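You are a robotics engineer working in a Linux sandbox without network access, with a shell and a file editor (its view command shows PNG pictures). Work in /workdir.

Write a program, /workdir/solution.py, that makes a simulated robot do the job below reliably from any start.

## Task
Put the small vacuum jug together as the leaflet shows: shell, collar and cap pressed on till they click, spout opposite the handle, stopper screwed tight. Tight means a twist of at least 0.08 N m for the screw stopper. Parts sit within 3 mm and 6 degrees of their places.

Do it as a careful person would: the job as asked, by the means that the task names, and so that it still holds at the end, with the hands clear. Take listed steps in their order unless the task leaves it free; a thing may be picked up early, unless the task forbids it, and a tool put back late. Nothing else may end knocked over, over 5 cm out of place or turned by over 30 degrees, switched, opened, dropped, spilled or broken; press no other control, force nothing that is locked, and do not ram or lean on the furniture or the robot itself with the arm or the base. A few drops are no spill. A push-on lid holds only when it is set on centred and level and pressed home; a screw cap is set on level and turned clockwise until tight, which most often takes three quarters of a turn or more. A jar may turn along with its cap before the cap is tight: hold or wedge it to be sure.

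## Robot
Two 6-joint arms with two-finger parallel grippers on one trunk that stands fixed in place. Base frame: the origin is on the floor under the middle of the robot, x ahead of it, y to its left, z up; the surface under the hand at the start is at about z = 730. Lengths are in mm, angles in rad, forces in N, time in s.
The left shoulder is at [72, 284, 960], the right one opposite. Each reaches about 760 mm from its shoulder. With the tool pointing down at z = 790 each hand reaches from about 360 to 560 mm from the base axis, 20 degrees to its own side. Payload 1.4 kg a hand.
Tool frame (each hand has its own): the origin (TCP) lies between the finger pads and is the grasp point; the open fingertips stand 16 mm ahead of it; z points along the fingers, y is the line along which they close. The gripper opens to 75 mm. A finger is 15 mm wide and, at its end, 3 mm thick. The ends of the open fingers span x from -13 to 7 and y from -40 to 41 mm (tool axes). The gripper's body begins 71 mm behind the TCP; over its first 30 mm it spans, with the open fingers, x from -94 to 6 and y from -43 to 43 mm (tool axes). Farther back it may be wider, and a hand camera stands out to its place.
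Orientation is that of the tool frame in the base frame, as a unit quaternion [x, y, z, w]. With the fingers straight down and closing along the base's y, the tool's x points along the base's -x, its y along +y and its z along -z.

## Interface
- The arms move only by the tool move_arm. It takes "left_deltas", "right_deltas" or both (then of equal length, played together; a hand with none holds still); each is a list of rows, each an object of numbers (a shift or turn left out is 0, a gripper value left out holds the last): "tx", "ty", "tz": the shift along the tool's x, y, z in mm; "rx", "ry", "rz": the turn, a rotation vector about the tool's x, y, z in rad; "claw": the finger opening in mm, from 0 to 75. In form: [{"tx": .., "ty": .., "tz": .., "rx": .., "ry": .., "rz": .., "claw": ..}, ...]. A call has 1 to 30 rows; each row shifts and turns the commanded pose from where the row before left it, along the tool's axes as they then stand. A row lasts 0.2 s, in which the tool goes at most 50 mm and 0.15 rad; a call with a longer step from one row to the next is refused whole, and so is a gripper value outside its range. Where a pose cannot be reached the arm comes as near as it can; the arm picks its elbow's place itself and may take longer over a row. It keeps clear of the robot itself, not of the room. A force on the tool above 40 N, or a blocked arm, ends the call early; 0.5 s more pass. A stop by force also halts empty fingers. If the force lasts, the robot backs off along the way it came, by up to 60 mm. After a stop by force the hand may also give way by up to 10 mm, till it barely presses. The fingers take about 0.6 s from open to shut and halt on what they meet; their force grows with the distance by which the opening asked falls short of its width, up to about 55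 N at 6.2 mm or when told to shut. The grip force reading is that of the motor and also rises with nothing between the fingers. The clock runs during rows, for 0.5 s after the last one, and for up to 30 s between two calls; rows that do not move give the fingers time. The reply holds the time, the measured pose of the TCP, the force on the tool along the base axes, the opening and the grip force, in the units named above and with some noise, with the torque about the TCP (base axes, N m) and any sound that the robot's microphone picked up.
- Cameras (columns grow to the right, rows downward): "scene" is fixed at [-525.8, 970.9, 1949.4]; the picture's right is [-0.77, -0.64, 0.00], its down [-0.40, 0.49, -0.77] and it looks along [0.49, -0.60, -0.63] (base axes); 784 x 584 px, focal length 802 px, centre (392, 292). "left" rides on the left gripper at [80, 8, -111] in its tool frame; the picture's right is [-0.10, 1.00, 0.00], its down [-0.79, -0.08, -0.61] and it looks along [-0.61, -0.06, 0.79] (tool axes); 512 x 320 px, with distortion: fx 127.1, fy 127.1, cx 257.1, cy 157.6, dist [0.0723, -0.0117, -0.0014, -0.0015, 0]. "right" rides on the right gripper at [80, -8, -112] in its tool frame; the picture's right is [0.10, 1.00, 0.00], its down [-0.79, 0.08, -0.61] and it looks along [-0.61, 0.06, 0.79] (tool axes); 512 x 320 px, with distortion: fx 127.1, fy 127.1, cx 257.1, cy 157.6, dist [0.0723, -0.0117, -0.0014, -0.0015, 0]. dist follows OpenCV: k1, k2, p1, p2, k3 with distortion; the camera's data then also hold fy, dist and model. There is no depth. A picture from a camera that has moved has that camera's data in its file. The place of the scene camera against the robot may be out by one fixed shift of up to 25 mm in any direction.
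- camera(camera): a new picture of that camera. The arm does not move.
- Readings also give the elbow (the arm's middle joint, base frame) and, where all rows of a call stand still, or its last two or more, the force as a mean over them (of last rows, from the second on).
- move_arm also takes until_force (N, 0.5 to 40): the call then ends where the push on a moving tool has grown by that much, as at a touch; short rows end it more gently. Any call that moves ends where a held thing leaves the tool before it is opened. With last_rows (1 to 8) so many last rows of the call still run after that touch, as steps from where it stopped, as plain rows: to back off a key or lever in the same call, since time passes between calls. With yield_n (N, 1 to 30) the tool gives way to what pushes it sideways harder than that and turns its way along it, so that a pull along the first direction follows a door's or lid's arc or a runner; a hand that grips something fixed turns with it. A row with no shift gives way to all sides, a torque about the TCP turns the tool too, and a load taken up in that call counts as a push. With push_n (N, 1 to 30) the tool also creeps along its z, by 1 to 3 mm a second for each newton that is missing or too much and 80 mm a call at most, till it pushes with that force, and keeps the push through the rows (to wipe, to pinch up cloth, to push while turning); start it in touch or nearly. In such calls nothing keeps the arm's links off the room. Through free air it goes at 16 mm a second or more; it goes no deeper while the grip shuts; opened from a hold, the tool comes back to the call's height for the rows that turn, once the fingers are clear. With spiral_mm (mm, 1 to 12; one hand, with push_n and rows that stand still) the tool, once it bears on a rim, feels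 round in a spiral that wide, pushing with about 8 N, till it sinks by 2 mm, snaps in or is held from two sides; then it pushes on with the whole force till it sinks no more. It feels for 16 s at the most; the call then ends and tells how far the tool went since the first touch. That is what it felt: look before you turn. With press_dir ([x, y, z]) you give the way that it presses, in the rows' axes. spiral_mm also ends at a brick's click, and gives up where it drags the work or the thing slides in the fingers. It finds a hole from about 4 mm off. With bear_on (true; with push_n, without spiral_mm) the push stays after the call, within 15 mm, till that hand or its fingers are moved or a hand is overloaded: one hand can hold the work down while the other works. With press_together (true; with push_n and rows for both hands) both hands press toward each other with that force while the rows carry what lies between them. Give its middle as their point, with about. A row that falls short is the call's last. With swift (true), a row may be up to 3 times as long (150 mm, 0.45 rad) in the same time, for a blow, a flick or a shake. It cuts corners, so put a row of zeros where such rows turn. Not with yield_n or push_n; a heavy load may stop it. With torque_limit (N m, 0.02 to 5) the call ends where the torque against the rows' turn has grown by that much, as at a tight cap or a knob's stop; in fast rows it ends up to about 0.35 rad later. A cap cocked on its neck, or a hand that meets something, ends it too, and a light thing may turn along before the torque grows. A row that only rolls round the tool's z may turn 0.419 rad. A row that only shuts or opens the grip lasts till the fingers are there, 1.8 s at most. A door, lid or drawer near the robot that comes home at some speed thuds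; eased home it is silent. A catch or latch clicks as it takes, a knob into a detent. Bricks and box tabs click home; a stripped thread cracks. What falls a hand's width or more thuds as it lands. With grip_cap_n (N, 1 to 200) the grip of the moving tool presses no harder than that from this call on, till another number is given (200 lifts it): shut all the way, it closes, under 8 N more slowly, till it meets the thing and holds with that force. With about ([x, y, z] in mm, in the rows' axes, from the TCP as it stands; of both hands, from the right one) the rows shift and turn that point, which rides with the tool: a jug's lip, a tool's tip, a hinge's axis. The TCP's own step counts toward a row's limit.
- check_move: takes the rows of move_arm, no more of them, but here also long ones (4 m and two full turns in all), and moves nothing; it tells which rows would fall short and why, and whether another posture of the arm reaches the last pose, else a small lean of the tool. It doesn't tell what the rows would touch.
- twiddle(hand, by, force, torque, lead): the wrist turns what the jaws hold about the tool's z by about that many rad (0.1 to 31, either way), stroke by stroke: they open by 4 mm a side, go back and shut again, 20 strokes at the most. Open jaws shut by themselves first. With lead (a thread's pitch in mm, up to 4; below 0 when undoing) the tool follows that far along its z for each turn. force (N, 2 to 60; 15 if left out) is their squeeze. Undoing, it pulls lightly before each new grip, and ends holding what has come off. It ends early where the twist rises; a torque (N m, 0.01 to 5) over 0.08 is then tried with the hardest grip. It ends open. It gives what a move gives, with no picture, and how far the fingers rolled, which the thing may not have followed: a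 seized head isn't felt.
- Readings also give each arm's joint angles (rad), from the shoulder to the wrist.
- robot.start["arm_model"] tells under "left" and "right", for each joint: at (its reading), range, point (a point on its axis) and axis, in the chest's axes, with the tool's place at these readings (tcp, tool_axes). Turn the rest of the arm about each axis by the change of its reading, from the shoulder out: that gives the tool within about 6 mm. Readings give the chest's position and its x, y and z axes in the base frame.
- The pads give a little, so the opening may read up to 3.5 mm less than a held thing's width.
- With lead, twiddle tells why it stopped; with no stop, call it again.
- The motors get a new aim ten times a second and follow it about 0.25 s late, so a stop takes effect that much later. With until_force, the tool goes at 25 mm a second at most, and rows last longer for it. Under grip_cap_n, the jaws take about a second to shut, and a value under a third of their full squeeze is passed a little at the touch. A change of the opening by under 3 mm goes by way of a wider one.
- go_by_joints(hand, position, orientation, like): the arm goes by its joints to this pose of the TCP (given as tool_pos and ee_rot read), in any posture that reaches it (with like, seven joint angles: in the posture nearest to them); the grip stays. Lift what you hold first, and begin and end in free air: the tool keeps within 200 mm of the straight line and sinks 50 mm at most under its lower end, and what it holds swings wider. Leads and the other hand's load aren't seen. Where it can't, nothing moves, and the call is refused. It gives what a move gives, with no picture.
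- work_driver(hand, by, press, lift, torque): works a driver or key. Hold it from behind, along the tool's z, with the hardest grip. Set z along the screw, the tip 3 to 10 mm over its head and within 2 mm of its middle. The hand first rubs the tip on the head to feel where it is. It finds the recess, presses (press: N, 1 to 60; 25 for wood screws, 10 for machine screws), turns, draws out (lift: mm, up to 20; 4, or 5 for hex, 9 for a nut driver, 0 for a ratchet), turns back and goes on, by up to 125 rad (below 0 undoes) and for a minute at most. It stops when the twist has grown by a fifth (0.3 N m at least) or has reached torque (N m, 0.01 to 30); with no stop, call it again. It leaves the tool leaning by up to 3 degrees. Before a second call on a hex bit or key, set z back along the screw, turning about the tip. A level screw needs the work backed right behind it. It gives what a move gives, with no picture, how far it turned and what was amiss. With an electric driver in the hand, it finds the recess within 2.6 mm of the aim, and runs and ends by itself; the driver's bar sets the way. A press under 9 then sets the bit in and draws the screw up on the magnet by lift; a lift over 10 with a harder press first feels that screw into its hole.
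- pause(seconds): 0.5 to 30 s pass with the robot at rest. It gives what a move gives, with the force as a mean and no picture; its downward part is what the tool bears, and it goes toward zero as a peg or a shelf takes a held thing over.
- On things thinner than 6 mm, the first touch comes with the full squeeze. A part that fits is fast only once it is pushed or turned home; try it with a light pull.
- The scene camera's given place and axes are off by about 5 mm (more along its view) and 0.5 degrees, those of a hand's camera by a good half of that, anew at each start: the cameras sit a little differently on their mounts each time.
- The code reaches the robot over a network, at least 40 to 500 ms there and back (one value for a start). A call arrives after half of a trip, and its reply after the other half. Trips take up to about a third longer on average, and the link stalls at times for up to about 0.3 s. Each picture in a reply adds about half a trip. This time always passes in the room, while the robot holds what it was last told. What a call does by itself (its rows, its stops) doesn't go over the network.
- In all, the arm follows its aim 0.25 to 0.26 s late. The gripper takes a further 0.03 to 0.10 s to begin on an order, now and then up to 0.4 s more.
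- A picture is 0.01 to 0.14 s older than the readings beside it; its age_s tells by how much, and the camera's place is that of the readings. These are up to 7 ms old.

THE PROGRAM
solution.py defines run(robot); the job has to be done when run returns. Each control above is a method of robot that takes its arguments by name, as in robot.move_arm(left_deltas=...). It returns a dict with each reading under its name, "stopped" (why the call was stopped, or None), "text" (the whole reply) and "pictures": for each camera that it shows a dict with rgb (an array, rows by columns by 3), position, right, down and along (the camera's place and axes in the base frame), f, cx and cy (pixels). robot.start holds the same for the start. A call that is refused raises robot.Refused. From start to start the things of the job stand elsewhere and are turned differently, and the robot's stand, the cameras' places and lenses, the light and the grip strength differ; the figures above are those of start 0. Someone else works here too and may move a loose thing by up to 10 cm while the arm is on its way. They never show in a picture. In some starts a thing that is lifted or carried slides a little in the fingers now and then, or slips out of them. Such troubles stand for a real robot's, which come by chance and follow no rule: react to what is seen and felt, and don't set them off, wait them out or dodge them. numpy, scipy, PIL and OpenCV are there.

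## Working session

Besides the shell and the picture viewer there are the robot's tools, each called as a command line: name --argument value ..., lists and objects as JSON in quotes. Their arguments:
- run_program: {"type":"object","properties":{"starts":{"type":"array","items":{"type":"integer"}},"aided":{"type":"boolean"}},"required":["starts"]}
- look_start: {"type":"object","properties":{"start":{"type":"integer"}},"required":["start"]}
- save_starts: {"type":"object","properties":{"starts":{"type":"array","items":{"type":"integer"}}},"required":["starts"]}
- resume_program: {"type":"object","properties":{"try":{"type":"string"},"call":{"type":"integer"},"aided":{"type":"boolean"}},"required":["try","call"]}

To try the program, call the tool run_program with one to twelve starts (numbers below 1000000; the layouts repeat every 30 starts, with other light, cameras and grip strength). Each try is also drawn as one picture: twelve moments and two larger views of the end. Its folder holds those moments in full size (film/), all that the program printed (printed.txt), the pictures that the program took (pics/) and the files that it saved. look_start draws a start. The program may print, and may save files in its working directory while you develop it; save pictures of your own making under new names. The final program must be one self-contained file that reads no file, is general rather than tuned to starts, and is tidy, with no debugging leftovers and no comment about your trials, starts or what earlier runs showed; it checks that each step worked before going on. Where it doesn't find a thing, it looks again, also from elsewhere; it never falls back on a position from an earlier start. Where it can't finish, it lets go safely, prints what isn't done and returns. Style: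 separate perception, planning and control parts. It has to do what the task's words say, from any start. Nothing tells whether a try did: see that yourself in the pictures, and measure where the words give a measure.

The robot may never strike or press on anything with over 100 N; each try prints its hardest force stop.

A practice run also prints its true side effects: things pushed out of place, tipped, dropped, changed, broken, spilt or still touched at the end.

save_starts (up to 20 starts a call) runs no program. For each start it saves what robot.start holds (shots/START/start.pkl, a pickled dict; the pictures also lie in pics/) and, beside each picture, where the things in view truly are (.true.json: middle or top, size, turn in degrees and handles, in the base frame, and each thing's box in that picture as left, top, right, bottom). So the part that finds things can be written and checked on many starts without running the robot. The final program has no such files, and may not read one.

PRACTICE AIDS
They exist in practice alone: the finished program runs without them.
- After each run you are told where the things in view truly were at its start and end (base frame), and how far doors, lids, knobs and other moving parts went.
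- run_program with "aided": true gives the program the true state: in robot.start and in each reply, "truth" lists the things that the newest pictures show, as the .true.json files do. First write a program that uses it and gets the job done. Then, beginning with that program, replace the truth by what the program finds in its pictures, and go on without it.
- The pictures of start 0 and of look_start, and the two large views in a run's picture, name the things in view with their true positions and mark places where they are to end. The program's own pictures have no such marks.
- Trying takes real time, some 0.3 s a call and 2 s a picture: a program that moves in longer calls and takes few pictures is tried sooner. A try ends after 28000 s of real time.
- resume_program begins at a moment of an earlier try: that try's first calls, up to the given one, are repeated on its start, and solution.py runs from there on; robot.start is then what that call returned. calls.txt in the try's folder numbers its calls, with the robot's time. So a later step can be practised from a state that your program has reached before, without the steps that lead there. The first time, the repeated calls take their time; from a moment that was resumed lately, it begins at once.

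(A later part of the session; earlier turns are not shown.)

```bash
cd /workdir && cat src/e_plan.py
```

```text
# ======================================================================================
# Planning
# ======================================================================================

class Trouble(Exception):
    """A step did not work; the job looks again and tries anew."""


PINCH = np.array([-1.0, 0.0, 9.0])
TRUNK = np.vstack([row_of_balls((0, 0, 800, 95), (0, 0, 1500, 95), 12),
                   row_of_balls((40, -400, 830, 85), (40, 400, 830, 85), 14)])


def tool_turn(azimuth, pitch):
    """Fingers down and leaning by `pitch` toward `azimuth`, closing level and across it."""
    return rot(UP * azimuth) @ rot([0, -pitch, 0]) @ np.diag([-1.0, 1.0, -1.0])


def pinching(point, azimuth, pitch):
    turn = tool_turn(azimuth, pitch)
    return Pose(point - turn @ PINCH, turn)


def reachable(world, hand, tool, slack=2.5 * DEG):
    """The joint readings for a pose, if it leaves the joints some room."""
    q = world.reading_for(hand, tool)
    return q if q is not None and world.kin[hand].slack(q) > slack else None


def ball_gap(a, b):
    return (cdist(a[:, :3], b[:, :3]) - a[:, 3:] - b[:, 3]).min() if len(a) and len(b) else np.inf


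class Room:
    """What one arm, with its load, has to keep clear of."""

    def __init__(self, world, hand, gap=None, other=True):
        self.world, self.hand = world, hand
        self.gripper = gripper_balls(world.gaps[hand] if gap is None else gap)
        self.things = {name: world.pose(name) for name in world.parent if world.root(name) != hand}
        self.load = np.vstack([np.zeros((0, 4))] + [placed(world.relative(name, hand), SHAPES[name].balls())
                                                    for name in world.parent if world.root(name) == hand])
        self.other = world.arm_balls(OTHER[hand]) if other else np.zeros((0, 4))
        self.floor = TABLE + max([SHAPES[name].height + 15 for name in SHAPES if name not in world.parent], default=0)
        self.field = ConvexHull(np.vstack([world.known, [(-200, 700), (-200, -700), (250, 600), (250, -600), (440, 300), (440, -300)]])).equations

    def clearance(self, q, touching=None):
        """The least gap round the arm. Fingers and load may meet the table and the parts in `touching`.

        Other things may stand beyond the field of the parts, so the hand leaves it only high up.
        """
        tool, points, _ = self.world.true_chain(self.hand, Joints(q))
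        balls = np.vstack([placed(tool, np.vstack([self.load, self.gripper])), link_balls(points)])
        body = len(self.load) + FINGER_BALLS
        firm = balls if touching is None else balls[body:]
        least = min((firm[:, 2] - firm[:, 3])[:-LINK_BALLS].min() - self.floor, ball_gap(balls, self.other) - 10,
                    ball_gap(balls[:-LINK_BALLS], TRUNK), self.inside(balls[balls[:, 2] - balls[:, 3] < TABLE + 300]))
        for name, pose in self.things.items():
            some, shape = firm if name in (touching or ()) else balls, SHAPES[name]
            local = pose.local(some[:, :3])
            near = np.linalg.norm(local - UP * shape.height / 2, axis=1) - some[:, 3] < shape.bound + min(least, 60)
            if near.any():
                least = min(least, (shape.distance(local[near]) - some[near, 3]).min())
        return least

    def inside(self, balls):
        beyond = (balls[:, :2] @ self.field[:, :2].T + self.field[:, 2]).max(1)
        return np.min(75 + 0.45 * (balls[:, 2] - TABLE) - beyond - balls[:, 3], initial=np.inf)

    def raised(self, q, height):
        """The posture with the tool so much higher; it leans where the wrist's range ends."""
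        kin = self.world.kin[self.hand]
        tool = kin.forward(q).shifted(UP * height)
        inward = unit((kin.base - tool.p) * [1, 1, 0])
        for shift in range(0, 200, 20):
            high = kin.inverse(tool.shifted(inward * shift))
            if high is not None and high[2] > kin.limits[2, 0] + 5 * DEG:
                return np.clip(high, kin.limits[:, 0] + 3 * DEG, kin.limits[:, 1] - 3 * DEG)
        return q

    def path(self, goal, margin=22):
        """Postures to pass on a free way from here to the goal, as low as can be; None if none is found."""
        start = self.world.joints[self.hand].q
        ends = [(q, self.clearance(q) - 1.5) for q in (start, goal)]

        def free(a, b):
            count = 2 + int(sweep(a, b) / 18)
            return all(self.clearance(q) >= min(margin, *(gap + 0.15 * sweep(q, end) for end, gap in ends))
                       for q in np.linspace(a, b, count)[np.argsort(np.arange(count) * 0.618 % 1)])

        rise = self.world.tool(self.hand, Joints(goal)).p[2] - self.world.tool(self.hand).p[2]
        tries = [[]] + [[self.raised(start, h + max(rise, 0)), self.raised(goal, h + max(-rise, 0))]
                        for h in (0, 25, 50, 90, 130, 180, 240, 300)]
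        for _ in range(120):
            a, b = (self.raised(q, DICE.uniform(0, 250)) for q in (start, goal))
            via = self.raised((a + b) / 2 + DICE.normal(0, [0.4, 0.4, 0.4, 0.2, 0.2, 0.2]), 0)
            tries.append([a, via, b])
        for vias in tries:
            way = [start] + vias + [goal]
            if all(self.clearance(q) > min(ends[0][1], ends[1][1], margin) for q in vias) and all(map(free, way, way[1:])):
                return way[1:]
        return None


def sweep(a, b):
    """About how far the hand goes between two postures."""
    return np.linalg.norm((a - b) * [480, 480, 350, 250, 200, 130])


def parked(world, hand):
    """A posture that is high, drawn back and turned to the arm's own side."""
    kin = world.kin[hand]
    return np.array([0.7 * np.sign(kin.base[1]) * kin.signs[0], -0.25, 1.6, 1.2, np.pi / 2, 0.0])


def survey_postures(world, hand):
    """High postures from which the hand's camera sweeps its half of the table, outside first."""
    base = world.kin[hand].base
    side, found = np.sign(base[1]), []
    for reach, swing, spin, pitch in (300, 20, 0, 25), (370, -15, -35, 10), (330, -50, 30, 30):
        point = np.append(base[:2] + reach * rot(UP * side * swing * DEG)[:2, 0], TABLE + 235)
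        found.append(reachable(world, hand, pinching(point, side * (swing + spin) * DEG, pitch * DEG)))
    return [q for q in found if q is not None]


def viewpoints(world, hand, points, across=None, keep_off=np.zeros((0, 4)), distance=150, elevation=20 * DEG):
    """A few free postures from which the hand's camera sees the points from near by, the best first.

    The view is best at right angles to `across`; the arm stays away from the balls `keep_off`.
    """
    room, mount, kin = Room(world, hand), world.mount[hand], world.kin[hand]
    room.other = np.vstack([room.other, keep_off])
    middle, count = points.mean(0), 1500
    azimuth = heading(kin.base - middle) + DICE.uniform(-2.0, 2.0, count)
    height = np.clip(elevation + DICE.normal(0, 14 * DEG, count), 2 * DEG, 70 * DEG)
    far = distance * np.exp(np.abs(DICE.normal(0, 0.5, count)))
    ways = np.stack([np.cos(azimuth) * np.cos(height), np.sin(azimuth) * np.cos(height), np.sin(height)], 1)
    costs = 2 * np.log(far / distance) + ((height - elevation) / (25 * DEG)) ** 2
    if across is not None:
        costs += 1.5 * (unit(ways[:, :2]) @ unit(across[:2])) ** 2
    best = [(np.inf, None)] * 4
    for k in np.argsort(costs):
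        if costs[k] > best[-1][0]:
            break
        for _ in range(4):
            sight = unit(mount.R @ [DICE.uniform(-0.9, 0.9), DICE.uniform(-0.65, -0.25), 1])
            normal = np.cross(sight, -ways[k])
            turn = rot(ways[k] * DICE.uniform(-np.pi, np.pi)) @ rot(unit(normal) * np.arccos(-sight @ ways[k]))
            eye = middle + ways[k] * far[k]
            tool = Pose(eye - turn @ mount.p, turn)
            rough = kin.inverse(tool)
            if rough is None or kin.slack(rough) < 0 or (q := reachable(world, hand, tool, 5 * DEG)) is None:
                continue
            cost = costs[k] + sweep(q, world.joints[hand].q) / 1500
            if cost < best[-1][0] and room.clearance(q) > 25:
                view = (tool @ mount).local(points)
                blocked = behind_balls(np.vstack([placed(tool, room.gripper[:-5]), room.other]), points, eye)
                cost += 3 * np.mean(blocked | ~world.lens[hand].shows(view, 12)) + 2 * np.mean(screened(room, middle, eye))
                best = sorted(best + [(cost, q)], key=lambda b: b[0])[:-1]
    return [q for _, q in best if q is not None]


def screened(room, point, eye):
    """Whether parts that stand apart from a point hide its surroundings from the eye."""
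    points = point + 25 * np.vstack([np.eye(3), -np.eye(3)])
    mask = np.zeros(len(points), bool)
    for name, pose in room.things.items():
        if np.linalg.norm((pose.p - point)[:2]) > 30:
            mask |= SHAPES[name].hides(pose.local(points), pose.local(eye))
    return mask


PITCHES = np.array([0, 10, 20, 27, 34, 40, 45, 49, 53]) * DEG
TURNS = np.arange(24) * 15 * DEG
RELAY_COST, MOVE_JUG_COST = 4.0, 8.0


class Move(NamedTuple):
    """One way to take a part from where it stands to a goal."""

    hand: str
    azimuth: float
    pitch: float
    goal: Pose


def grasp(name, pose, azimuth, pitch):
    """The tool's pose for holding an upright part; the fingers' lowest corners are at its `tip` height.

    The steepest grips, which serve for far parts, take it by the very ends of the fingers.
    """
    short = np.interp(pitch, [45 * DEG, 53 * DEG], [0, 5]) * rot(UP * azimuth)[:, 0]
    return pinching(pose.apply(UP * (PARTS[name].tip + 8 * np.sin(pitch) + 7 * np.cos(pitch))) - short, azimuth, pitch)


def opening(name):
    return min(OPEN, PARTS[name].width + 26)


def posture_cost(world, hand, q, pitch, exact):
    """Stretched or folded arms and steep grips are less exact, which counts most on the jug."""
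    if q is None:
        return np.inf
    stretch, cramp = max(0, 85 - q[2] / DEG) / 20, max(0, 12 - world.kin[hand].slack(q) / DEG) / 6
    if exact:
        near = max(0, 310 - np.linalg.norm((world.kin[hand].forward(q).p - world.kin[hand].base)[:2])) / 50
        return (pitch / (30 * DEG)) ** 2 + stretch ** 2 + 0.15 * stretch ** 4 + cramp ** 2 + near ** 2
    return 0.3 * ((pitch / (30 * DEG)) ** 2 + stretch ** 2 + cramp ** 2)


def rough_costs(world, point, exact):
    """Costs by hand and pitch of pinching at a point with the arm pointing straight at it."""
    return np.array([[posture_cost(world, hand, reachable(world, hand, pinching(
        point, heading(point - world.kin[hand].base), pitch)), pitch, exact) for pitch in PITCHES] for hand in HANDS])


def grip_costs(world, name, pose, exact=False, lift=25):
    """Costs by hand, pitch and azimuth (from the pose's yaw) of holding a part there and lifting it."""
    costs = np.full((len(HANDS), len(PITCHES), len(TURNS)), np.inf)
    touching = [name] + (world.jug() if exact else [])
    for h, hand in enumerate(HANDS):
        room = Room(world, hand, opening(name), other=False)
        room.load = room.load[:0]
        if name in room.things:
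            room.things[name] = pose
        for k, azimuth in enumerate(pose.yaw + TURNS):
            aside = abs(wrap(azimuth - heading(pose.p - world.kin[hand].base)))
            for p, pitch in enumerate(PITCHES if aside < 105 * DEG else ()):
                tool = grasp(name, pose, azimuth, pitch)
                q = reachable(world, hand, tool)
                if q is not None and reachable(world, hand, tool.shifted(UP * lift)) is not None:
                    gap = room.clearance(q, touching)
                    if gap > 3:
                        costs[h, p, k] = (posture_cost(world, hand, q, pitch, exact)
                                          + (aside / (60 * DEG)) ** 2 + (max(0, 22 - gap) / 9) ** 2)
    return costs


def joined(name, pick, place):
    """Costs of whole moves, by the part's turn against the place's yaw, hand, pitch and azimuth."""
    if name == "collar":
        pick = pick + np.where(np.abs(np.sin(TURNS)) < 0.6, 2 * np.sin(TURNS) ** 2, np.inf)
    return np.array([pick + np.roll(place, -turn, 2) for turn in range(len(TURNS))])


def by_turn(costs):
    return costs.reshape(len(TURNS), -1).min(1)


def cheapest(costs, here, place):
    turn, h, p, k = np.unravel_index(costs.argmin(), costs.shape)
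    return Move(HANDS[h], here.yaw + TURNS[k], PITCHES[p], place @ Pose(R=rot(UP * TURNS[turn])))


def seat_of(world, name):
    """Where a part belongs, upright and turned like the part that bears it or, the collar, against it."""
    below = world.pose(PARTS[name].on)
    return Pose(below.apply(UP * PARTS[name].seat), rot(UP * (below.yaw + np.pi * (name == "collar"))))


def headroom(world, name):
    """How far above its seat a part is clear of the jug."""
    return max(world.pose(n).p[2] + SHAPES[n].height for n in world.jug()) - seat_of(world, name).p[2]


def standing_gap(world, name, pose):
    """The gap from a part at a pose to the loose parts round it."""
    balls = placed(pose, SHAPES[name].balls())
    others = [n for n in world.parent if n != name and world.root(n) is None and (n not in world.jug() or pose.p[2] < TABLE + 5)]
    return min([(SHAPES[n].distance(world.pose(n).local(balls[:, :3])) - balls[:, 3]).min() for n in others], default=np.inf)


def free_spots(world, name):
    """Places between the parts, so surely on the table, with room for this part; and how crowded each is."""
    hull = ConvexHull(world.known, qhull_options="QJ").equations
    low, high = world.known.min(0), world.known.max(0)
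    spots = np.mgrid[low[0]:high[0]:25, low[1]:high[1]:25].reshape(2, -1).T
    spots = spots[(spots @ hull[:, :2].T + hull[:, 2]).max(1) < 5]
    gaps = np.full(len(spots), np.inf)
    for other in world.parent:
        if other != name and world.root(other) is None:
            balls = placed(world.pose(other), SHAPES[other].balls())
            gaps = np.minimum(gaps, (cdist(spots, balls[:, :2]) - balls[:, 3]).min(1) - SHAPES[name].radius)
    return [(spot, (max(0, 60 - gap) / 20) ** 2) for spot, gap in zip(spots, gaps) if gap > 18]


def plan_site(world):
    """The move of the foot to a better place for the jug, or None if it stands well enough."""
    picks = [rough_costs(world, world.pose(n).p + UP * (PARTS[n].tip + 10), False) for n in PARTS if n != "foot"]

    def cost(xy):
        place = rough_costs(world, np.append(xy, TABLE + 205), True)
        farthest = max(np.linalg.norm(xy - world.kin[hand].base[:2]) for hand in HANDS)
        return (sum(min((pick + place).min(), min(pick.min(), 20) + place.min() + RELAY_COST) for pick in picks)
                + (max(0, farthest - 620) / 30) ** 2)

    here = world.pose("foot")
    stay, pick = cost(here.p[:2]), grip_costs(world, "foot", here)
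    spots = sorted(((cost(spot) + 2 * crowding, spot) for spot, crowding in free_spots(world, "foot")), key=lambda s: s[0])
    for total, spot in spots[:25]:
        if total + MOVE_JUG_COST > stay:
            break
        costs = joined("foot", pick, grip_costs(world, "foot", standing(spot)))
        if np.isfinite(costs.min()):
            return cheapest(costs, here, standing(spot))
    return None


def turn_costs(world, name, seat):
    """What each yaw of a part on its seat costs: the shell's handle settles where the spout must point."""
    if name == "collar":
        return np.where(TURNS == 0, 0, np.inf)
    if name != "shell":
        return np.zeros(len(TURNS))
    pick = grip_costs(world, "collar", world.pose("collar"))
    place = grip_costs(world, "collar", seat.shifted(UP * PARTS["collar"].seat), True)
    collar = np.minimum(by_turn(joined("collar", pick, place)), min(pick.min(), 20) + place.min() + RELAY_COST)
    gaps = np.array([standing_gap(world, name, seat @ Pose(R=rot(UP * turn))) for turn in TURNS])
    return np.roll(collar, len(TURNS) // 2) + (np.maximum(0, 40 - gaps) / 10) ** 2


def plan_move(world, name):
    """The next move of a part: to its seat, or to a place on the table from which that is easier.

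    Gives the move and whether it ends on the seat.
    """
    here, seat = world.pose(name), seat_of(world, name)
    pick, place = grip_costs(world, name, here), grip_costs(world, name, seat, True, headroom(world, name) + 14)
    turned = turn_costs(world, name, seat)
    direct = joined(name, pick, place) + turned[:, None, None, None]
    best = direct.min(), cheapest(direct, here, seat), True
    if best[0] > pick.min() + place.min() + turned.min() + RELAY_COST:
        spots = []
        for spot, crowding in free_spots(world, name):
            put = rough_costs(world, np.append(spot, TABLE + PARTS[name].tip + 10), False)
            spots.append(((pick.min(2) + put).min() + (put + place.min(2)).min() + crowding, spot))
        for _, spot in sorted(spots, key=lambda s: s[0])[:6]:
            put = grip_costs(world, name, standing(spot))
            onward = [(by_turn(joined(name, np.roll(put, -turn, 2), place)) + turned).min()
                      + (np.inf if standing_gap(world, name, standing(spot, TURNS[turn])) < 15 else 0)
                      for turn in range(len(TURNS))]
            costs = joined(name, pick, put) + np.array(onward)[:, None, None, None] + RELAY_COST / 2
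            best = min(best, (costs.min(), cheapest(costs, here, standing(spot)), False), key=lambda b: b[0])
    if not np.isfinite(best[0]):
        raise Trouble("no arm can bring the %s to its place" % name)
    return best[1:]


def plan_regrip(world, name, pose):
    """How to grip a part at a pose on the jug."""
    pick = grip_costs(world, name, Pose(pose.p, rot(UP * pose.yaw)), True)
    costs = joined(name, pick, np.zeros_like(pick))
    if not np.isfinite(costs.min()):
        raise Trouble("no arm can grip the %s on the jug" % name)
    return cheapest(costs, pose, pose)


def plan_set_aside(world, name, hand):
    """A free place near by where the hand can stand the part that it holds."""
    here, hold, base = world.pose(name), world.relative(hand, name), world.kin[hand].base[:2]
    room = Room(world, hand, opening(name), other=False)
    spots = sorted(free_spots(world, name), key=lambda s: s[1] + np.linalg.norm(s[0] - here.p[:2]) / 150)
    for least, (spot, _), turn in itertools.product((15, 4), spots, np.array([0, 25, -25, 50, -50, 80, -80]) * DEG):
        goal = standing(spot, here.yaw + heading(spot - base) - heading(here.p[:2] - base) + turn)
        q = reachable(world, hand, goal @ hold, 5 * DEG)
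        if (q is not None and reachable(world, hand, (goal @ hold).shifted(UP * 20)) is not None
                and min(room.clearance(q, [name]), standing_gap(world, name, goal)) > least):
            return goal
    raise Trouble("there is no place to put the %s down" % name)


def stopper_grasp(world, azimuth, pitch, height=0.0):
    return grasp("stopper", seat_of(world, "stopper").shifted(UP * height), azimuth, pitch)


def plan_strokes(world):
    """The hand, the pitch and the widest clockwise run of azimuths with which the stopper can be turned."""
    seat, best = seat_of(world, "stopper"), (np.inf, None)
    for hand in HANDS:
        room = Room(world, hand, opening("stopper"), other=False)
        azimuths = heading(seat.p - world.kin[hand].base) + np.arange(80, -81, -10) * DEG
        for pitch in PITCHES:
            tools = [stopper_grasp(world, azimuth, pitch) for azimuth in azimuths]
            ways = [reachable(world, hand, tool, 4 * DEG) for tool in tools]
            free = [q is not None and reachable(world, hand, tool.shifted(UP * 12)) is not None
                    and room.clearance(q, world.jug()) > 8 for q, tool in zip(ways, tools)]
            for good, run in itertools.groupby(range(len(free)), free.__getitem__):
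                run = list(run)
                if good and len(run) > 4:
                    cost = np.mean([posture_cost(world, hand, ways[k], pitch, True) for k in run]) + 40 / len(run)
                    best = min(best, (cost, (hand, pitch, azimuths[run])), key=lambda b: b[0])
    if best[1] is None:
        raise Trouble("no arm can turn the stopper")
    return best[1]
```

```bash
cd /workdir && cat src/f_control.py; cat dj.py
```

```text
# ======================================================================================
# Control
# ======================================================================================

class Arms:
    """Moves the arms by their joints. The aim leads each joint by what friction and load hold back."""

    FRICTION = np.array([[0.4, 0.2, 0.3, 0.6, 0.7, 0.6], [0, 0.11, 0.11, 0.12, 0.12, 0]]) * DEG
    STIFFNESS = np.array([80, 80, 80, 10, 10, 10]) * 1000.0

    def __init__(self, robot, world):
        self.robot, self.world = robot, world
        self.aim = {hand: world.kin[hand].at.copy() for hand in HANDS}
        self.command = {hand: world.kin[hand].tool for hand in HANDS}
        self.load = {hand: np.zeros(6) for hand in HANDS}
        self.weight = {hand: 0.0 for hand in HANDS}
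        self.reply, self.heard = robot.start, []

    def take(self, reply):
        self.reply = reply
        self.heard += [sound.strip() for line in reply["text"].splitlines() if line.startswith("heard:")
                       for sound in line[6:].split(",")]
        for hand in HANDS:
            self.world.note_tool(hand, Pose(reply[hand + "_tool_pos"], Rotation.from_quat(reply[hand + "_ee_rot"]).as_matrix()))
            self.world.gaps[hand] = reply[hand + "_finger_gap"]
        return reply

    def read(self, hand):
        return self.world.joints[hand].q

    def friction(self, hand, q):
        """How far friction lets each joint lag; it grows with the weight on the joint."""
        return self.FRICTION[0] + self.FRICTION[1] * np.abs(self.world.weight_torques(hand, q))

    def holding(self, hand, q):
        """The aim that holds the arm, with what it carries, at a posture."""
        tool, points, axes = self.world.kin[hand].chain(q)
        return q + self.load[hand] + np.cross(axes, tool.p - points)[:, 2] * self.weight[hand] / self.STIFFNESS

    def picture(self, camera):
        return self.world.stamp(Picture(camera, self.robot.camera(camera=camera)["pictures"][camera]))

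    def play(self, hand, aims, claws=None, **options):
        """Sends one row for each aim, or more where the step is too long for a row. Tells if all were reached."""
        kin, rows = self.world.kin[hand], []
        for aim, claw in zip(aims, claws or [None] * len(aims)):
            step = self.command[hand].inv() @ kin.forward(aim)
            count = 1 + int(max(np.linalg.norm(step.p) / 42, np.linalg.norm(rotvec(step.R)) / 0.13))
            for q in np.linspace(self.aim[hand], aim, count + 1)[1:]:
                step = self.command[hand].inv() @ kin.forward(q)
                shift, turn = np.round(step.p, 1), np.round(rotvec(step.R), 4)
                self.command[hand] = self.command[hand] @ Pose(shift, rot(turn))
                rows.append(dict(zip(("tx", "ty", "tz", "rx", "ry", "rz"), np.r_[shift, turn].tolist())))
                if claw is not None:
                    rows[-1]["claw"] = float(np.clip(claw, 0, OPEN))
            self.aim[hand] = np.array(aim)
        for first in range(0, len(rows), 30):
            reply = self.take(self.robot.move_arm(**{hand + "_deltas": rows[first:first + 30]}, **options))
            if reply["stopped"] or "out of reach" in reply["text"]:
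                self.take_over(hand)
                if reply["stopped"]:
                    raise Trouble(reply["stopped"])
                return False
        return True

    def take_over(self, hand):
        """After a stop the robot's aim is its own: sets it to where the arm stands."""
        self.aim[hand] = self.within(hand, self.holding(hand, self.read(hand)))
        pose = self.command[hand] = self.world.kin[hand].forward(self.aim[hand])
        self.take(self.robot.go_by_joints(hand=hand, position=pose.p.tolist(),
                                          orientation=Rotation.from_matrix(pose.R).as_quat().tolist()))

    def within(self, hand, q):
        kin = self.world.kin[hand]
        return np.clip(q, kin.limits[:, 0] + 0.004, kin.limits[:, 1] - 0.004)

    def follow(self, hand, way, pace=30, **options):
        """Goes through postures at `pace` mm a row."""
        points = [self.read(hand)]
        for q in way:
            points += list(np.linspace(points[-1], q, 2 + int(sweep(points[-1], q) / pace))[1:])
            if pace > 12 and q is not way[-1]:
                points.append(q)
        aims, side = [], np.clip((self.aim[hand] - self.holding(hand, points[0])) / self.friction(hand, points[0]), -1, 1)
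        for before, q in zip(points, points[1:]):
            side = np.clip(side + (q - before) / (0.08 * DEG), -1, 1)
            aims.append(self.within(hand, self.holding(hand, q) + 0.9 * side * self.friction(hand, q)))
        return self.play(hand, aims + aims[-1:], **options)

    def travel(self, hand, goal, margins=(22,)):
        """Goes to a posture if there is a free way to it."""
        room = Room(self.world, hand)
        way = next(filter(None, (room.path(goal, margin) for margin in margins)), None)
        return way is not None and self.follow(hand, way)

    def posture(self, hand, tool):
        q = self.world.reading_for(hand, tool)
        if q is None or self.world.kin[hand].slack(q) < 0:
            raise Trouble("a pose is out of the %s arm's reach" % hand)
        return q

    def straight(self, hand, tool, pace):
        """Postures every `pace` mm on the straight way to a pose."""
        start = self.world.tool(hand)
        turn = rotvec(tool.R @ start.R.T)
        count = 1 + int((np.linalg.norm(tool.p - start.p) + 200 * np.linalg.norm(turn)) / pace)
        return [self.posture(hand, Pose(start.p + s * (tool.p - start.p), rot(s * turn) @ start.R))
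                for s in np.arange(1, count + 1) / count]

    def line(self, hand, tool, pace=8):
        return self.follow(hand, self.straight(hand, tool, pace), 12)

    def sway(self, hand, way, cycles=3, lead=0.0, learn=False, strength=1.35, **options):
        """Goes slowly through postures while the aims swing about them, so that the joints don't stick."""
        goal, course = way[-1], way[-1] - way[max(len(way) - 3, 0)]
        way = np.array([self.holding(hand, q) for q in way]) + lead
        count = 4 * cycles
        swing = (-1.0) ** (np.arange(count) // 2) * np.minimum(strength, 0.65 + 0.065 * np.arange(count)[::-1])
        along = np.linspace(0, len(way) - 1, count - 2)
        points = np.stack([np.interp(along, range(len(way)), joint) for joint in way.T], 1)
        points = np.vstack([points, way[-1], way[-1]])
        friction = self.friction(hand, goal)
        points += 0.3 * friction * np.clip(course / (1.5 * DEG), -1, 1)
        aims = points + swing[:, None] * friction * self.world.kin[hand].signs * [1, 1, -1, 1, -1, 1]
        self.world.joints[hand] = Joints(self.read(hand))
        done = self.play(hand, [self.within(hand, q) for q in np.vstack([aims, points[-2:]])], **options)
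        if done and learn:
            self.load[hand] = np.clip(self.load[hand] + learn * (goal - self.read(hand)), -2.5 * DEG, 2.5 * DEG)
        return done

    def settle(self, hand, tool, point=PINCH, within=0.8, rounds=5):
        """Brings the point (in the tool's frame) to where the pose has it, and learns the joints' load."""
        for turn in range(rounds):
            self.sway(hand, [self.posture(hand, tool)], learn=0.8 if turn < 2 else 0.5)
            if np.linalg.norm((self.world.tool(hand).apply(point) - tool.apply(point)) * [1, 1, 0.6]) < within:
                return True
        return False

    def dipped(self, hand, q, depth):
        """The posture with the shoulder alone turned so that the tool is lower by `depth`."""
        tool, points, axes = self.world.kin[hand].chain(q)
        return q - np.eye(6)[1] * depth / np.cross(axes[1], tool.p - points[1])[2]

    def dip(self, hand, depth):
        """Lowers the tool by the shoulder alone. The other joints stay stuck, so its course is exact."""
        goal = self.dipped(hand, self.read(hand), depth)
        lead = np.sign(goal - self.read(hand)) * self.friction(hand, goal)
        aims = np.tile(self.aim[hand], (5, 1))
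        aims[:, 1] = np.linspace(self.holding(hand, self.read(hand)) + lead / 2, self.holding(hand, goal) + lead, 4)[[0, 1, 2, 3, 3], 1]
        return self.play(hand, list(aims))

    def glide(self, hand, tool, strength=1.0, **options):
        """Takes the tool straight to a pose, swaying."""
        way = self.straight(hand, tool, 10)
        return self.sway(hand, [self.read(hand)] + way, 2 + len(way) // 2, strength=strength, **options)

    def relax(self, hand):
        """Takes the strain out of the joints."""
        aim = self.within(hand, self.holding(hand, self.read(hand)))
        self.play(hand, list(np.linspace(self.aim[hand], aim, 4)[1:]))

    def strain(self, hand, point, force, torque=np.zeros(3)):
        """The lead of the aim at which the arm bears on a point with a force (N) and a torque (N mm)."""
        _, points, axes = self.world.true_chain(hand, self.world.joints[hand])
        return (np.cross(axes, point - points) @ force + axes @ torque) / self.STIFFNESS

    def twist(self, hand, axis):
        """The torque (N m) that resists a clockwise turn about an upright axis through a point."""
        lever = (self.world.tool(hand).p - axis) / 1000
        return self.reply[hand + "_ft_torque"][2] + np.cross(lever, self.reply[hand + "_ft_force"])[2]

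    def fingers(self, hand, gap, force=30):
        self.play(hand, [self.aim[hand]] * 3, [gap] * 3, grip_cap_n=force)
        return self.world.gaps[hand]


class Thread:
    """Follows the screwing of the stopper. Near the end its seal is squeezed, and then it meets a firm stop.

    The steps grow small there, since a twist of twice TIGHT would wrench the collar off.
    """

    DEPTH, TURNS, TIGHT = 6.0, 3 * np.pi, 0.19

    def __init__(self):
        self.turned, self.twists, self.tight = 0.0, [], False

    @property
    def height(self):
        return self.DEPTH * max(1 - self.turned / self.TURNS, 0)

    @property
    def bearing(self):
        """How far the hand aims below the stopper: more if the jug seems to turn along."""
        return 1.5 + np.clip((self.turned - self.TURNS - 30 * DEG) / (10 * DEG), 0, 4)

    @property
    def step(self):
        if self.rise(3) > 0.07:
            return 1 * DEG
        return 3 * DEG if self.rise(1) > 0.08 or self.turned > self.TURNS - 45 * DEG else 12 * DEG

    def rise(self, count):
        """By how much the last twists exceed those of the free run, which are the joints' friction."""
        return np.mean(self.twists[-count:]) - np.median(self.twists[:36]) if len(self.twists) > 4 else 0.0

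    def seen(self, height):
        if abs(height - self.height) > 2.5:
            self.turned = self.TURNS * np.clip(1 - height / self.DEPTH, 0, 1)

    def note(self, step, twist):
        self.turned += step
        self.twists.append(twist)
        self.tight = self.height < 1.5 and self.rise(1) > self.TIGHT and self.rise(5) > 0.09
"""dev harness round Job: logging, truth boot, saved states"""
from dv import *
from S import *
import resource, harness, pickle, sys, traceback, os, time
def fmt(v): return '['+' '.join('%.1f'%x for x in v)+']'
SAVE_AT=[]
class Dev(Job):
    def __init__(s,robot,state=None):
        s.out=open('out.txt','w',buffering=1); s.t0=time.time()
        if not hasattr(robot,'log'): os.system('cp -r /workdir/src /workdir/dj.py .')
        if state is None: s.rb=harness.Logged(robot); Job.__init__(s,s.rb)
        else:
            d,arms,n=pickle.load(open(state,'rb')); s.rb=harness.Logged(robot,n); s.__dict__.update(dict(done=[],hushed=0,mended=0),**d); s.world.__dict__.setdefault('votes',{}); s.arms=Arms(s.rb,s.world); s.arms.__dict__.update(arms)
        A=s.arms; take=A.take
        def logged(reply):
            n=len(A.heard); r=take(reply); s.line(r,A.heard[n:])
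            if s.rb.n in SAVE_AT: s.save(s.rb.n)
            return r
        A.take=logged; play=A.play
        def played(hand,*a,**k): s.hand=hand; return play(hand,*a,**k)
        A.play=played; s.hand='left'
        fp=S.__dict__.setdefault('_fit',S.fit_picture)
        def fitted(W,pic,names):
            if W is s.world: s.dump_prior(pic)
            v=fp(W,pic,names)
            if W is s.world:
                s.p('  look',pic.camera,' '.join('%s %.2f/%.1f'%(n[:4],*x) for n,x in v.items() if x[0]<.3 or W.parent.get(n) or n in('foot',getattr(s,'name',''))),s.held(),s.truth_of(getattr(s,'name','')))
                cv2.imwrite(f'o_{s.rb.n:03d}_{pic.camera}.jpg',overlay(W,pic,3 if pic.camera!='scene' else 2)[...,::-1])
            return v
        S.fit_picture=fitted
    def dump_prior(s,pic):
        W=s.world; f=sys._getframe(2); names=[]
        while f: names.append(f.f_code.co_name); f=f.f_back
        with open('priors.pk','ab') as o: pickle.dump((s.rb.n,pic.camera,getattr(s,'name',''),names[:4],{k:v for k,v in W.__dict__.items() if k!='lens'}),o)
    def p(s,*a): print('[%d]'%s.rb.n,*a,file=s.out)
    def truth_of(s,name):
        t=[t for t in s.rb.truth.values() if NAMES.get(t['name'])==name and t['call']==s.rb.n]
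        if not t or name not in s.world.parent: return ''
        t=t[0]; P=s.world.pose(name); c=P.apply([{'shell':22,'collar':8.5}.get(name,0),0,SHAPES[name].height/2])
        return '| true %s z%d-%d t%d err %s'%(fmt(t['centre'][:2]),*t['foot_top_z'],t['tilt'],fmt(c-t['centre']))+(' yaw %d err %.1f%s'%(t['yaw'],wrap(P.yaw-(t['yaw']+180*(name=='shell'))*DEG)/DEG,'?'*(name in s.world.votes)) if name in('shell','collar') else '')
    def held(s):
        W=s.world; o=''
        for n,p in W.parent.items():
            if p in HANDS or n==getattr(s,'name','') and p:
                P=W.pose(n)
                if PARTS[n].on in W.parent and np.linalg.norm((P.p-seat_of(W,n).p)[:2])<25: o+=' off%s lean%s'%(fmt(P.p-seat_of(W,n).p),fmt(P.R[:2,2]/DEG))
                if p in HANDS and sys._getframe(1).f_code.co_name=='fitted': r=W.relative(n,p).inv(); o+=' pinch%s'%fmt(r.apply(PINCH))
        return o
    def line(s,r,heard):
        f=sys._getframe(2); names=[]
        while f:
            if '/src/' in f.f_code.co_filename and f.f_code.co_name not in('play','run','fit','set_on','follow'): names.append(f.f_code.co_name)
            f=f.f_back
        h=s.hand; s.p('/'.join(names[:3][::-1]),h[0],s.held() or fmt(s.world.tool(h).apply(PINCH)),'F',fmt(r[h+'_ft_force']),'gap',r[h+'_finger_gap'],'STOP '+r['stopped'] if r['stopped'] else '','HEARD %s'%heard if heard else '')
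    def save(s,tag):
        d={k:v for k,v in s.__dict__.items() if k not in('out','rb','arms','t0')}
        pickle.dump((d,{k:v for k,v in s.arms.__dict__.items() if k not in('robot','world','take','play')},s.rb.n),open(f'state_{tag}.pk','wb')); s.p('STATE',tag,'t=%d cpu=%d rss=%d'%(time.time()-s.t0,time.process_time(),resource.getrusage(0).ru_maxrss/1024))
    def take(s,name,move):
        s.name=name; s.p('MOVE',name,move.hand,'pitch %d az %d'%(move.pitch/DEG,wrap(move.azimuth)/DEG),fmt(s.world.pose(name).p),'->',fmt(move.goal.p)); Job.take(s,name,move)
    def fit(s,name):
        s.save('pre_'+name); Job.fit(s,name); s.p('DONE',name)
    def note(s,t):
        k=getattr(s,'k',0); s.k=len(t.twists)
        s.p('#stroke turned %d'%(t.turned/DEG),' '.join('%d'%(100*x) for x in t.twists[k:]),t.tight,s.tr('shell','collar','stopper'))
    def tr(s,*names):
        o=''
        for t in s.rb.truth.values():
            n=NAMES.get(t['name'])
            if n and (not names or n in names): o+=' %s(%d,%d z%d-%d y%d t%d)'%(n[:4],*t['centre'][:2],*t['foot_top_z'],t['yaw'],t['tilt'])
        return o
    def stroke(s,hand,pitch,az,t): r=Job.stroke(s,hand,pitch,az,t); s.note(t); return r
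    def step(s,n):
        s.name=n
        try: Job.step(s,n)
        except Trouble as e: s.p('trouble',e,s.tr(n)); s.save('t%d'%s.rb.n); raise
    def recover(s,n):
        try: Job.recover(s,n); s.p('#recovered',s.errors())
        except Trouble as e: s.p('trouble in recover',e,s.tr(n)); raise
    def errors(s):
        T=truth_table(s.rb.truth.values()); W=s.world
        return ' '.join('%s:%s'%(n[:3],'%d'%np.linalg.norm((W.pose(n).p-T[n][0])[:2]) if n in W.parent and n in T else '-') for n in PARTS)
    def find(s,*a,**k):
        n=s.rb.n; Job.find(s,*a,**k)
        if s.rb.n>n+1: s.p('#found',s.errors())
def guarded(robot,f,state=None):
    j=Dev(robot,state)
    try: f(j)
    except Trouble as e: j.p('TROUBLE',e,j.tr(getattr(j,'name',''))); j.save('trouble')
    except Exception: j.p('CRASH',traceback.format_exc())

def whole(j): j.work(); j.look('scene'); j.p('END',j.tr())
```

```bash
cd /workdir && sed -n 1,270p src/g_job.py
```

```text
# ======================================================================================
# Job
# ======================================================================================

SEEN = 0.33
ATTEMPTS = 6
SEATED = [0.7, 0.7, 0.3, 0.4 * DEG, 0.4 * DEG, 2 * DEG]
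PRESSES = (4, 8, 12, 16, 21, 26)
SEARCH = [(0, 0), (0, 0)] + [r * np.array([np.cos(2.4 * k), np.sin(2.4 * k)]) for k, r in enumerate(np.linspace(0.7, 2.4, 10))]


class Job:
    """The leaflet's steps."""

    def __init__(self, robot):
        self.world = World(robot.start)
        self.arms = Arms(robot, self.world)
        self.screwed, self.done, self.hushed, self.mended = Thread(), [], 0, 0

    # ---- looking

    def look(self, *cameras):
        """Takes pictures into the filter. Gives, for each part in view, how well they bear it out."""
        support = {}
        for camera in cameras:
            for name, (value, _) in fit_picture(self.world, self.arms.picture(camera), list(self.world.parent)).items():
                support[name] = max(value, support.get(name, 0))
        return support

    def confirm(self, name, *cameras):
        support = self.look(*cameras)
        if support.get(name, 0) < SEEN:
            raise Trouble("the %s is not where it should be" % name)
        return support

    def check_hold(self, name, hand, *cameras, slide=1.0):
        """Measures anew how the part lies in the fingers."""
        self.feel_hold(name, hand)
        self.world.loosen(name, slide * np.array([1, 0.1, 1, 0.3 * DEG, 1.2 * DEG, 0.3 * DEG]), PINCH)
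        return self.confirm(name, *cameras, hand)

    def outlooks(self, search):
        """Takes the cameras to one place after another, and names the camera that is ready."""
        world, arms = self.world, self.arms
        for hand in HANDS:
            self.park(hand)
        yield "scene"
        for hand in HANDS:
            yield from (hand for q in survey_postures(world, hand) if arms.travel(hand, q))
            self.park(hand)
        for _ in range(8):
            point = search.next_place()
            hand = min(HANDS, key=lambda h: np.linalg.norm(point - world.kin[h].base))
            self.park(OTHER[hand])
            points = point + 40 * np.vstack([np.eye(3)[:2], -np.eye(3)[:2]])
            if any(arms.travel(hand, q) for q in viewpoints(world, hand, points, distance=260, elevation=60 * DEG)):
                yield hand

    def find(self, *cameras, pictures=1):
        """Makes sure that the place of every part is known: first with the cameras as they stand, then from elsewhere."""
        world, search = self.world, Search(self.world)
        for camera in itertools.chain(cameras, self.outlooks(search)):
            search.add(self.arms.picture(camera))
            if len(search.album) >= pictures and not world.missing():
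                break
        world.known = np.vstack([world.known] + [world.pose(name).p[:2] for name in world.loose()])
        if world.missing():
            raise Trouble("cannot find the " + ", ".join(world.missing()))

    def find_jug(self):
        """Looks for the jug round the place where it stood."""
        largest = max(self.world.jug(), key=lambda name: SHAPES[name].bound)
        if self.look("scene", *HANDS).get(largest, 0) < SEEN:
            for hand in HANDS:
                self.park(hand)
            self.world.loosen("foot", [45, 45, 0, 0, 0, 0])
            self.look("scene", *HANDS)

    def feel_hold(self, name, hand):
        if abs(self.world.gaps[hand] - PARTS[name].width + 1) > 3.5:
            raise Trouble("the fingers do not hold the %s" % name)

    def watch(self, hand, points, busy):
        """Brings a hand's camera to where it sees the points well, clear of the other arm's postures `busy`."""
        world, other = self.world, OTHER[hand]
        keep_off = np.vstack([world.arm_balls(other, Joints(q), OPEN) for q in busy])
        across = (world.tool(other, Joints(busy[-1])) @ world.mount[other]).p - points.mean(0)
        any(self.arms.travel(hand, q) for q in viewpoints(world, hand, points, across, keep_off, 125 + 0.55 * np.ptp(points[:, 2])))

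    def watch_seat(self, name, hand, busy):
        seat, ring = seat_of(self.world, name).p, 28 * np.vstack([np.eye(3)[:2], -np.eye(3)[:2]])
        top = np.clip(headroom(self.world, name) + 14, 0, 30) + SHAPES[name].height
        self.watch(hand, np.vstack([seat + ring, seat + ring + UP * top]), busy)

    def inspect(self, name):
        """Looks at a part from near by till its handle or spout is found."""
        world, across = self.world, None
        for _ in range(3):
            if name not in world.votes:
                return
            points = placed(world.pose(name), SHAPES[name].balls())[:, :3]
            hand = min(HANDS, key=lambda h: np.linalg.norm(points.mean(0) - world.kin[h].base))
            self.park(OTHER[hand])
            any(self.arms.travel(hand, q) for q in viewpoints(world, hand, points, across, distance=190, elevation=60 * DEG))
            self.confirm(name, hand)
            across = (world.tool(hand) @ world.mount[hand]).p - points.mean(0)
        if name in world.votes:
            raise Trouble("it is not clear which way the %s is turned" % name)

    # ---- moving

    def go(self, hand, goal, then=()):
        """Travels to a posture; the other arm first makes room for it and for the postures `then`."""
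        world, other = self.world, OTHER[hand]
        load = Room(world, hand).load
        mine = np.vstack([np.vstack([world.arm_balls(hand, Joints(q), OPEN), placed(world.tool(hand, Joints(q)), load)])
                          for q in [*np.linspace(self.arms.read(hand), goal, 5)[1:], *then]])
        if ball_gap(mine, world.arm_balls(other)) < 35:
            self.park(other)
        if not self.arms.travel(hand, goal):
            self.park(other)
            if not self.arms.travel(hand, goal, (22, 12, 6)):
                raise Trouble("no free way for the %s arm" % hand)

    def park(self, hand):
        if sweep(self.arms.read(hand), parked(self.world, hand)) > 30:
            self.arms.travel(hand, parked(self.world, hand), (22, 12, 6))

    def holding_at(self, name, hand, pose):
        """The tool's pose that gives the held part this pose."""
        return pose @ self.world.relative(hand, name)

    # ---- handling

    def grip(self, name, move):
        world, arms, hand = self.world, self.arms, move.hand

        def at(lift=0.0):
            return grasp(name, world.pose(name), move.azimuth, move.pitch).shifted(UP * lift)

        q = arms.posture(hand, at())
        arms.fingers(hand, opening(name))
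        self.go(hand, Room(world, hand).raised(q, SHAPES[name].height - PARTS[name].tip + 30), [q])
        world.loosen(name, [2, 2, 0, 0, 0, 0])
        self.confirm(name, hand)
        arms.line(hand, at(9))
        arms.settle(hand, at(6), rounds=1)
        self.confirm(name, hand)
        arms.settle(hand, at(), within=1.2)
        arms.fingers(hand, 0)
        self.feel_hold(name, hand)
        tool, pose = world.tool(hand), world.pose(name)
        aside = tool.local(pose.apply(UP * PARTS[name].tip))[1] * tool.R[:, 1]
        world.put(name, hand, pose.shifted(-aside), [0.3, 0.6, 0.3, 0.2 * DEG, 0.2 * DEG, 1.5 * DEG])
        world.loosen(name, [1.2, 0, 1.2, 0.7 * DEG, 1.2 * DEG, 0.7 * DEG], PINCH)

    def take(self, name, move):
        arms, hand = self.arms, move.hand
        self.grip(name, move)
        arms.weight[hand] = PARTS[name].weight
        arms.follow(hand, [Room(self.world, hand).raised(arms.read(hand), 28)], 6)
        self.check_hold(name, hand)

    def let_go(self, name, hand, parent):
        world, arms = self.world, self.arms
        arms.weight[hand] = 0
        arms.relax(hand)
        pose = world.pose(name)
        arms.fingers(hand, opening(name))
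        world.put(name, parent, pose, [1.5, 1.5, 2, 2 * DEG, 2 * DEG, 3 * DEG])
        room, q = Room(world, hand), arms.read(hand)
        arms.follow(hand, [room.raised(q, h) for h in np.linspace(0, SHAPES[name].height - PARTS[name].tip + 28, 5)[1:]], 7)

    def put_down(self, name, hand, goal):
        """Stands the held part on the table."""
        arms = self.arms
        q = arms.posture(hand, self.holding_at(name, hand, goal))
        self.go(hand, Room(self.world, hand).raised(q, 28), [q])
        with contextlib.suppress(Trouble):
            self.check_hold(name, hand, slide=3)
        arms.settle(hand, self.holding_at(name, hand, goal.shifted(UP * 12)), within=2.5)
        for _ in range(3):
            arms.glide(hand, self.holding_at(name, hand, goal.shifted(-2 * UP)))
            if self.world.pose(name).p[2] < TABLE + 1:
                break
        self.let_go(name, hand, None)
        self.world.put_on_table(name, standing(self.world.pose(name).p, self.world.pose(name).yaw), 2)
        self.confirm(name, hand)

    # ---- setting a part on the jug

    def over_seat(self, name, turn, height):
        seat = seat_of(self.world, name)
        return Pose(seat.p + UP * height, seat.R if name == "collar" else turn)

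    def height(self, name):
        return self.world.pose(name).p[2] - seat_of(self.world, name).p[2]

    def past(self, name, gate):
        """From the gate to the part's point that has to pass it."""
        own, other, level = gate
        return self.world.pose(name).apply(UP * own) - self.world.pose(other).apply(UP * level)

    def bring(self, name, hand, turn):
        """Holds the part over the jug, with the other hand's camera looking on."""
        world, arms = self.world, self.arms
        clear = headroom(world, name) + 14
        high, low = (arms.posture(hand, self.holding_at(name, hand, self.over_seat(name, turn, h))) for h in (clear, 0))
        self.go(hand, high, [low])
        self.feel_hold(name, hand)
        self.watch_seat(name, OTHER[hand], [high, low])
        support = self.check_hold(name, hand, OTHER[hand], slide=3)
        if max(support.get(other, 0) for other in world.jug()) < SEEN:
            raise Trouble("the jug is not where it stood")
        if self.past(name, PARTS[name].gates[0])[2] > 20:
            arms.settle(hand, self.holding_at(name, hand, self.over_seat(name, turn, clear - 4)), world.relative(name, hand).p, 1.5)

    def tap(self, name, hand, turn, gate, offset, free, look):
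        """Aims the part at a gate from a little above, and dips it in."""
        world, arms = self.world, self.arms
        own, other, level = gate

        def start():
            goal = self.over_seat(name, turn, 0)
            goal.p = world.pose(other).apply(UP * level) + np.append(offset, -own)
            return arms.dipped(hand, arms.posture(hand, self.holding_at(name, hand, goal)), -7)

        def miss():
            _, points, axes = world.true_chain(hand, world.joints[hand])
            course = np.cross(axes[1], world.pose(name).apply(UP * own) - points[1])
            away = self.past(name, gate)
            return np.linalg.norm((away - course * away[2] / course[2])[:2] - offset) + max(0, abs(away[2] - 7) - 4)

        if self.past(name, gate)[2] > 12:
            arms.glide(hand, world.tool(hand, Joints(start())))
        elif self.past(name, gate)[2] < 3:
            arms.dip(hand, self.past(name, gate)[2] - 6)
        if look:
            arms.sway(hand, [start()], learn=0.6 * free)
            self.check_hold(name, hand, OTHER[hand])
        for turn_no in range(8):
            if miss() < (0.4 if free else 0.8) + 0.06 * turn_no:
                break
            arms.sway(hand, [start()], learn=0.45 if free else 0.2)
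        for _ in range(2):
            arms.dip(hand, self.past(name, gate)[2] + 6)
            if self.past(name, gate)[2] < -3:
                break

    def thread(self, name, hand, turn):
        """Takes the part through its gates."""
        gates = PARTS[name].gates
        misses = dict.fromkeys(gates, 0)
        while ahead := [gate for gate in gates if self.past(name, gate)[2] > -3]:
            gate = ahead[0]
            if misses[gate] == len(SEARCH):
                raise Trouble("the %s does not go on the %s" % (name, gate[1]))
            if misses[gate]:
                self.jostle(gate[1])
            self.tap(name, hand, turn, gate, np.array(SEARCH[misses[gate]]), gate is gates[0], gate is gates[0] or misses[gate])
            self.feel_hold(name, hand)
            misses[gate] += 1

    def jostle(self, name):
        """Allows for what a touch may have done to the jug."""
        self.world.loosen("foot", [0.7, 0.7, 0, 0, 0, 0.5 * DEG])
        if name == "liner":
            self.world.loosen(name, [0.2, 0.2, 0, 0.3 * DEG, 0.3 * DEG, 0])
```

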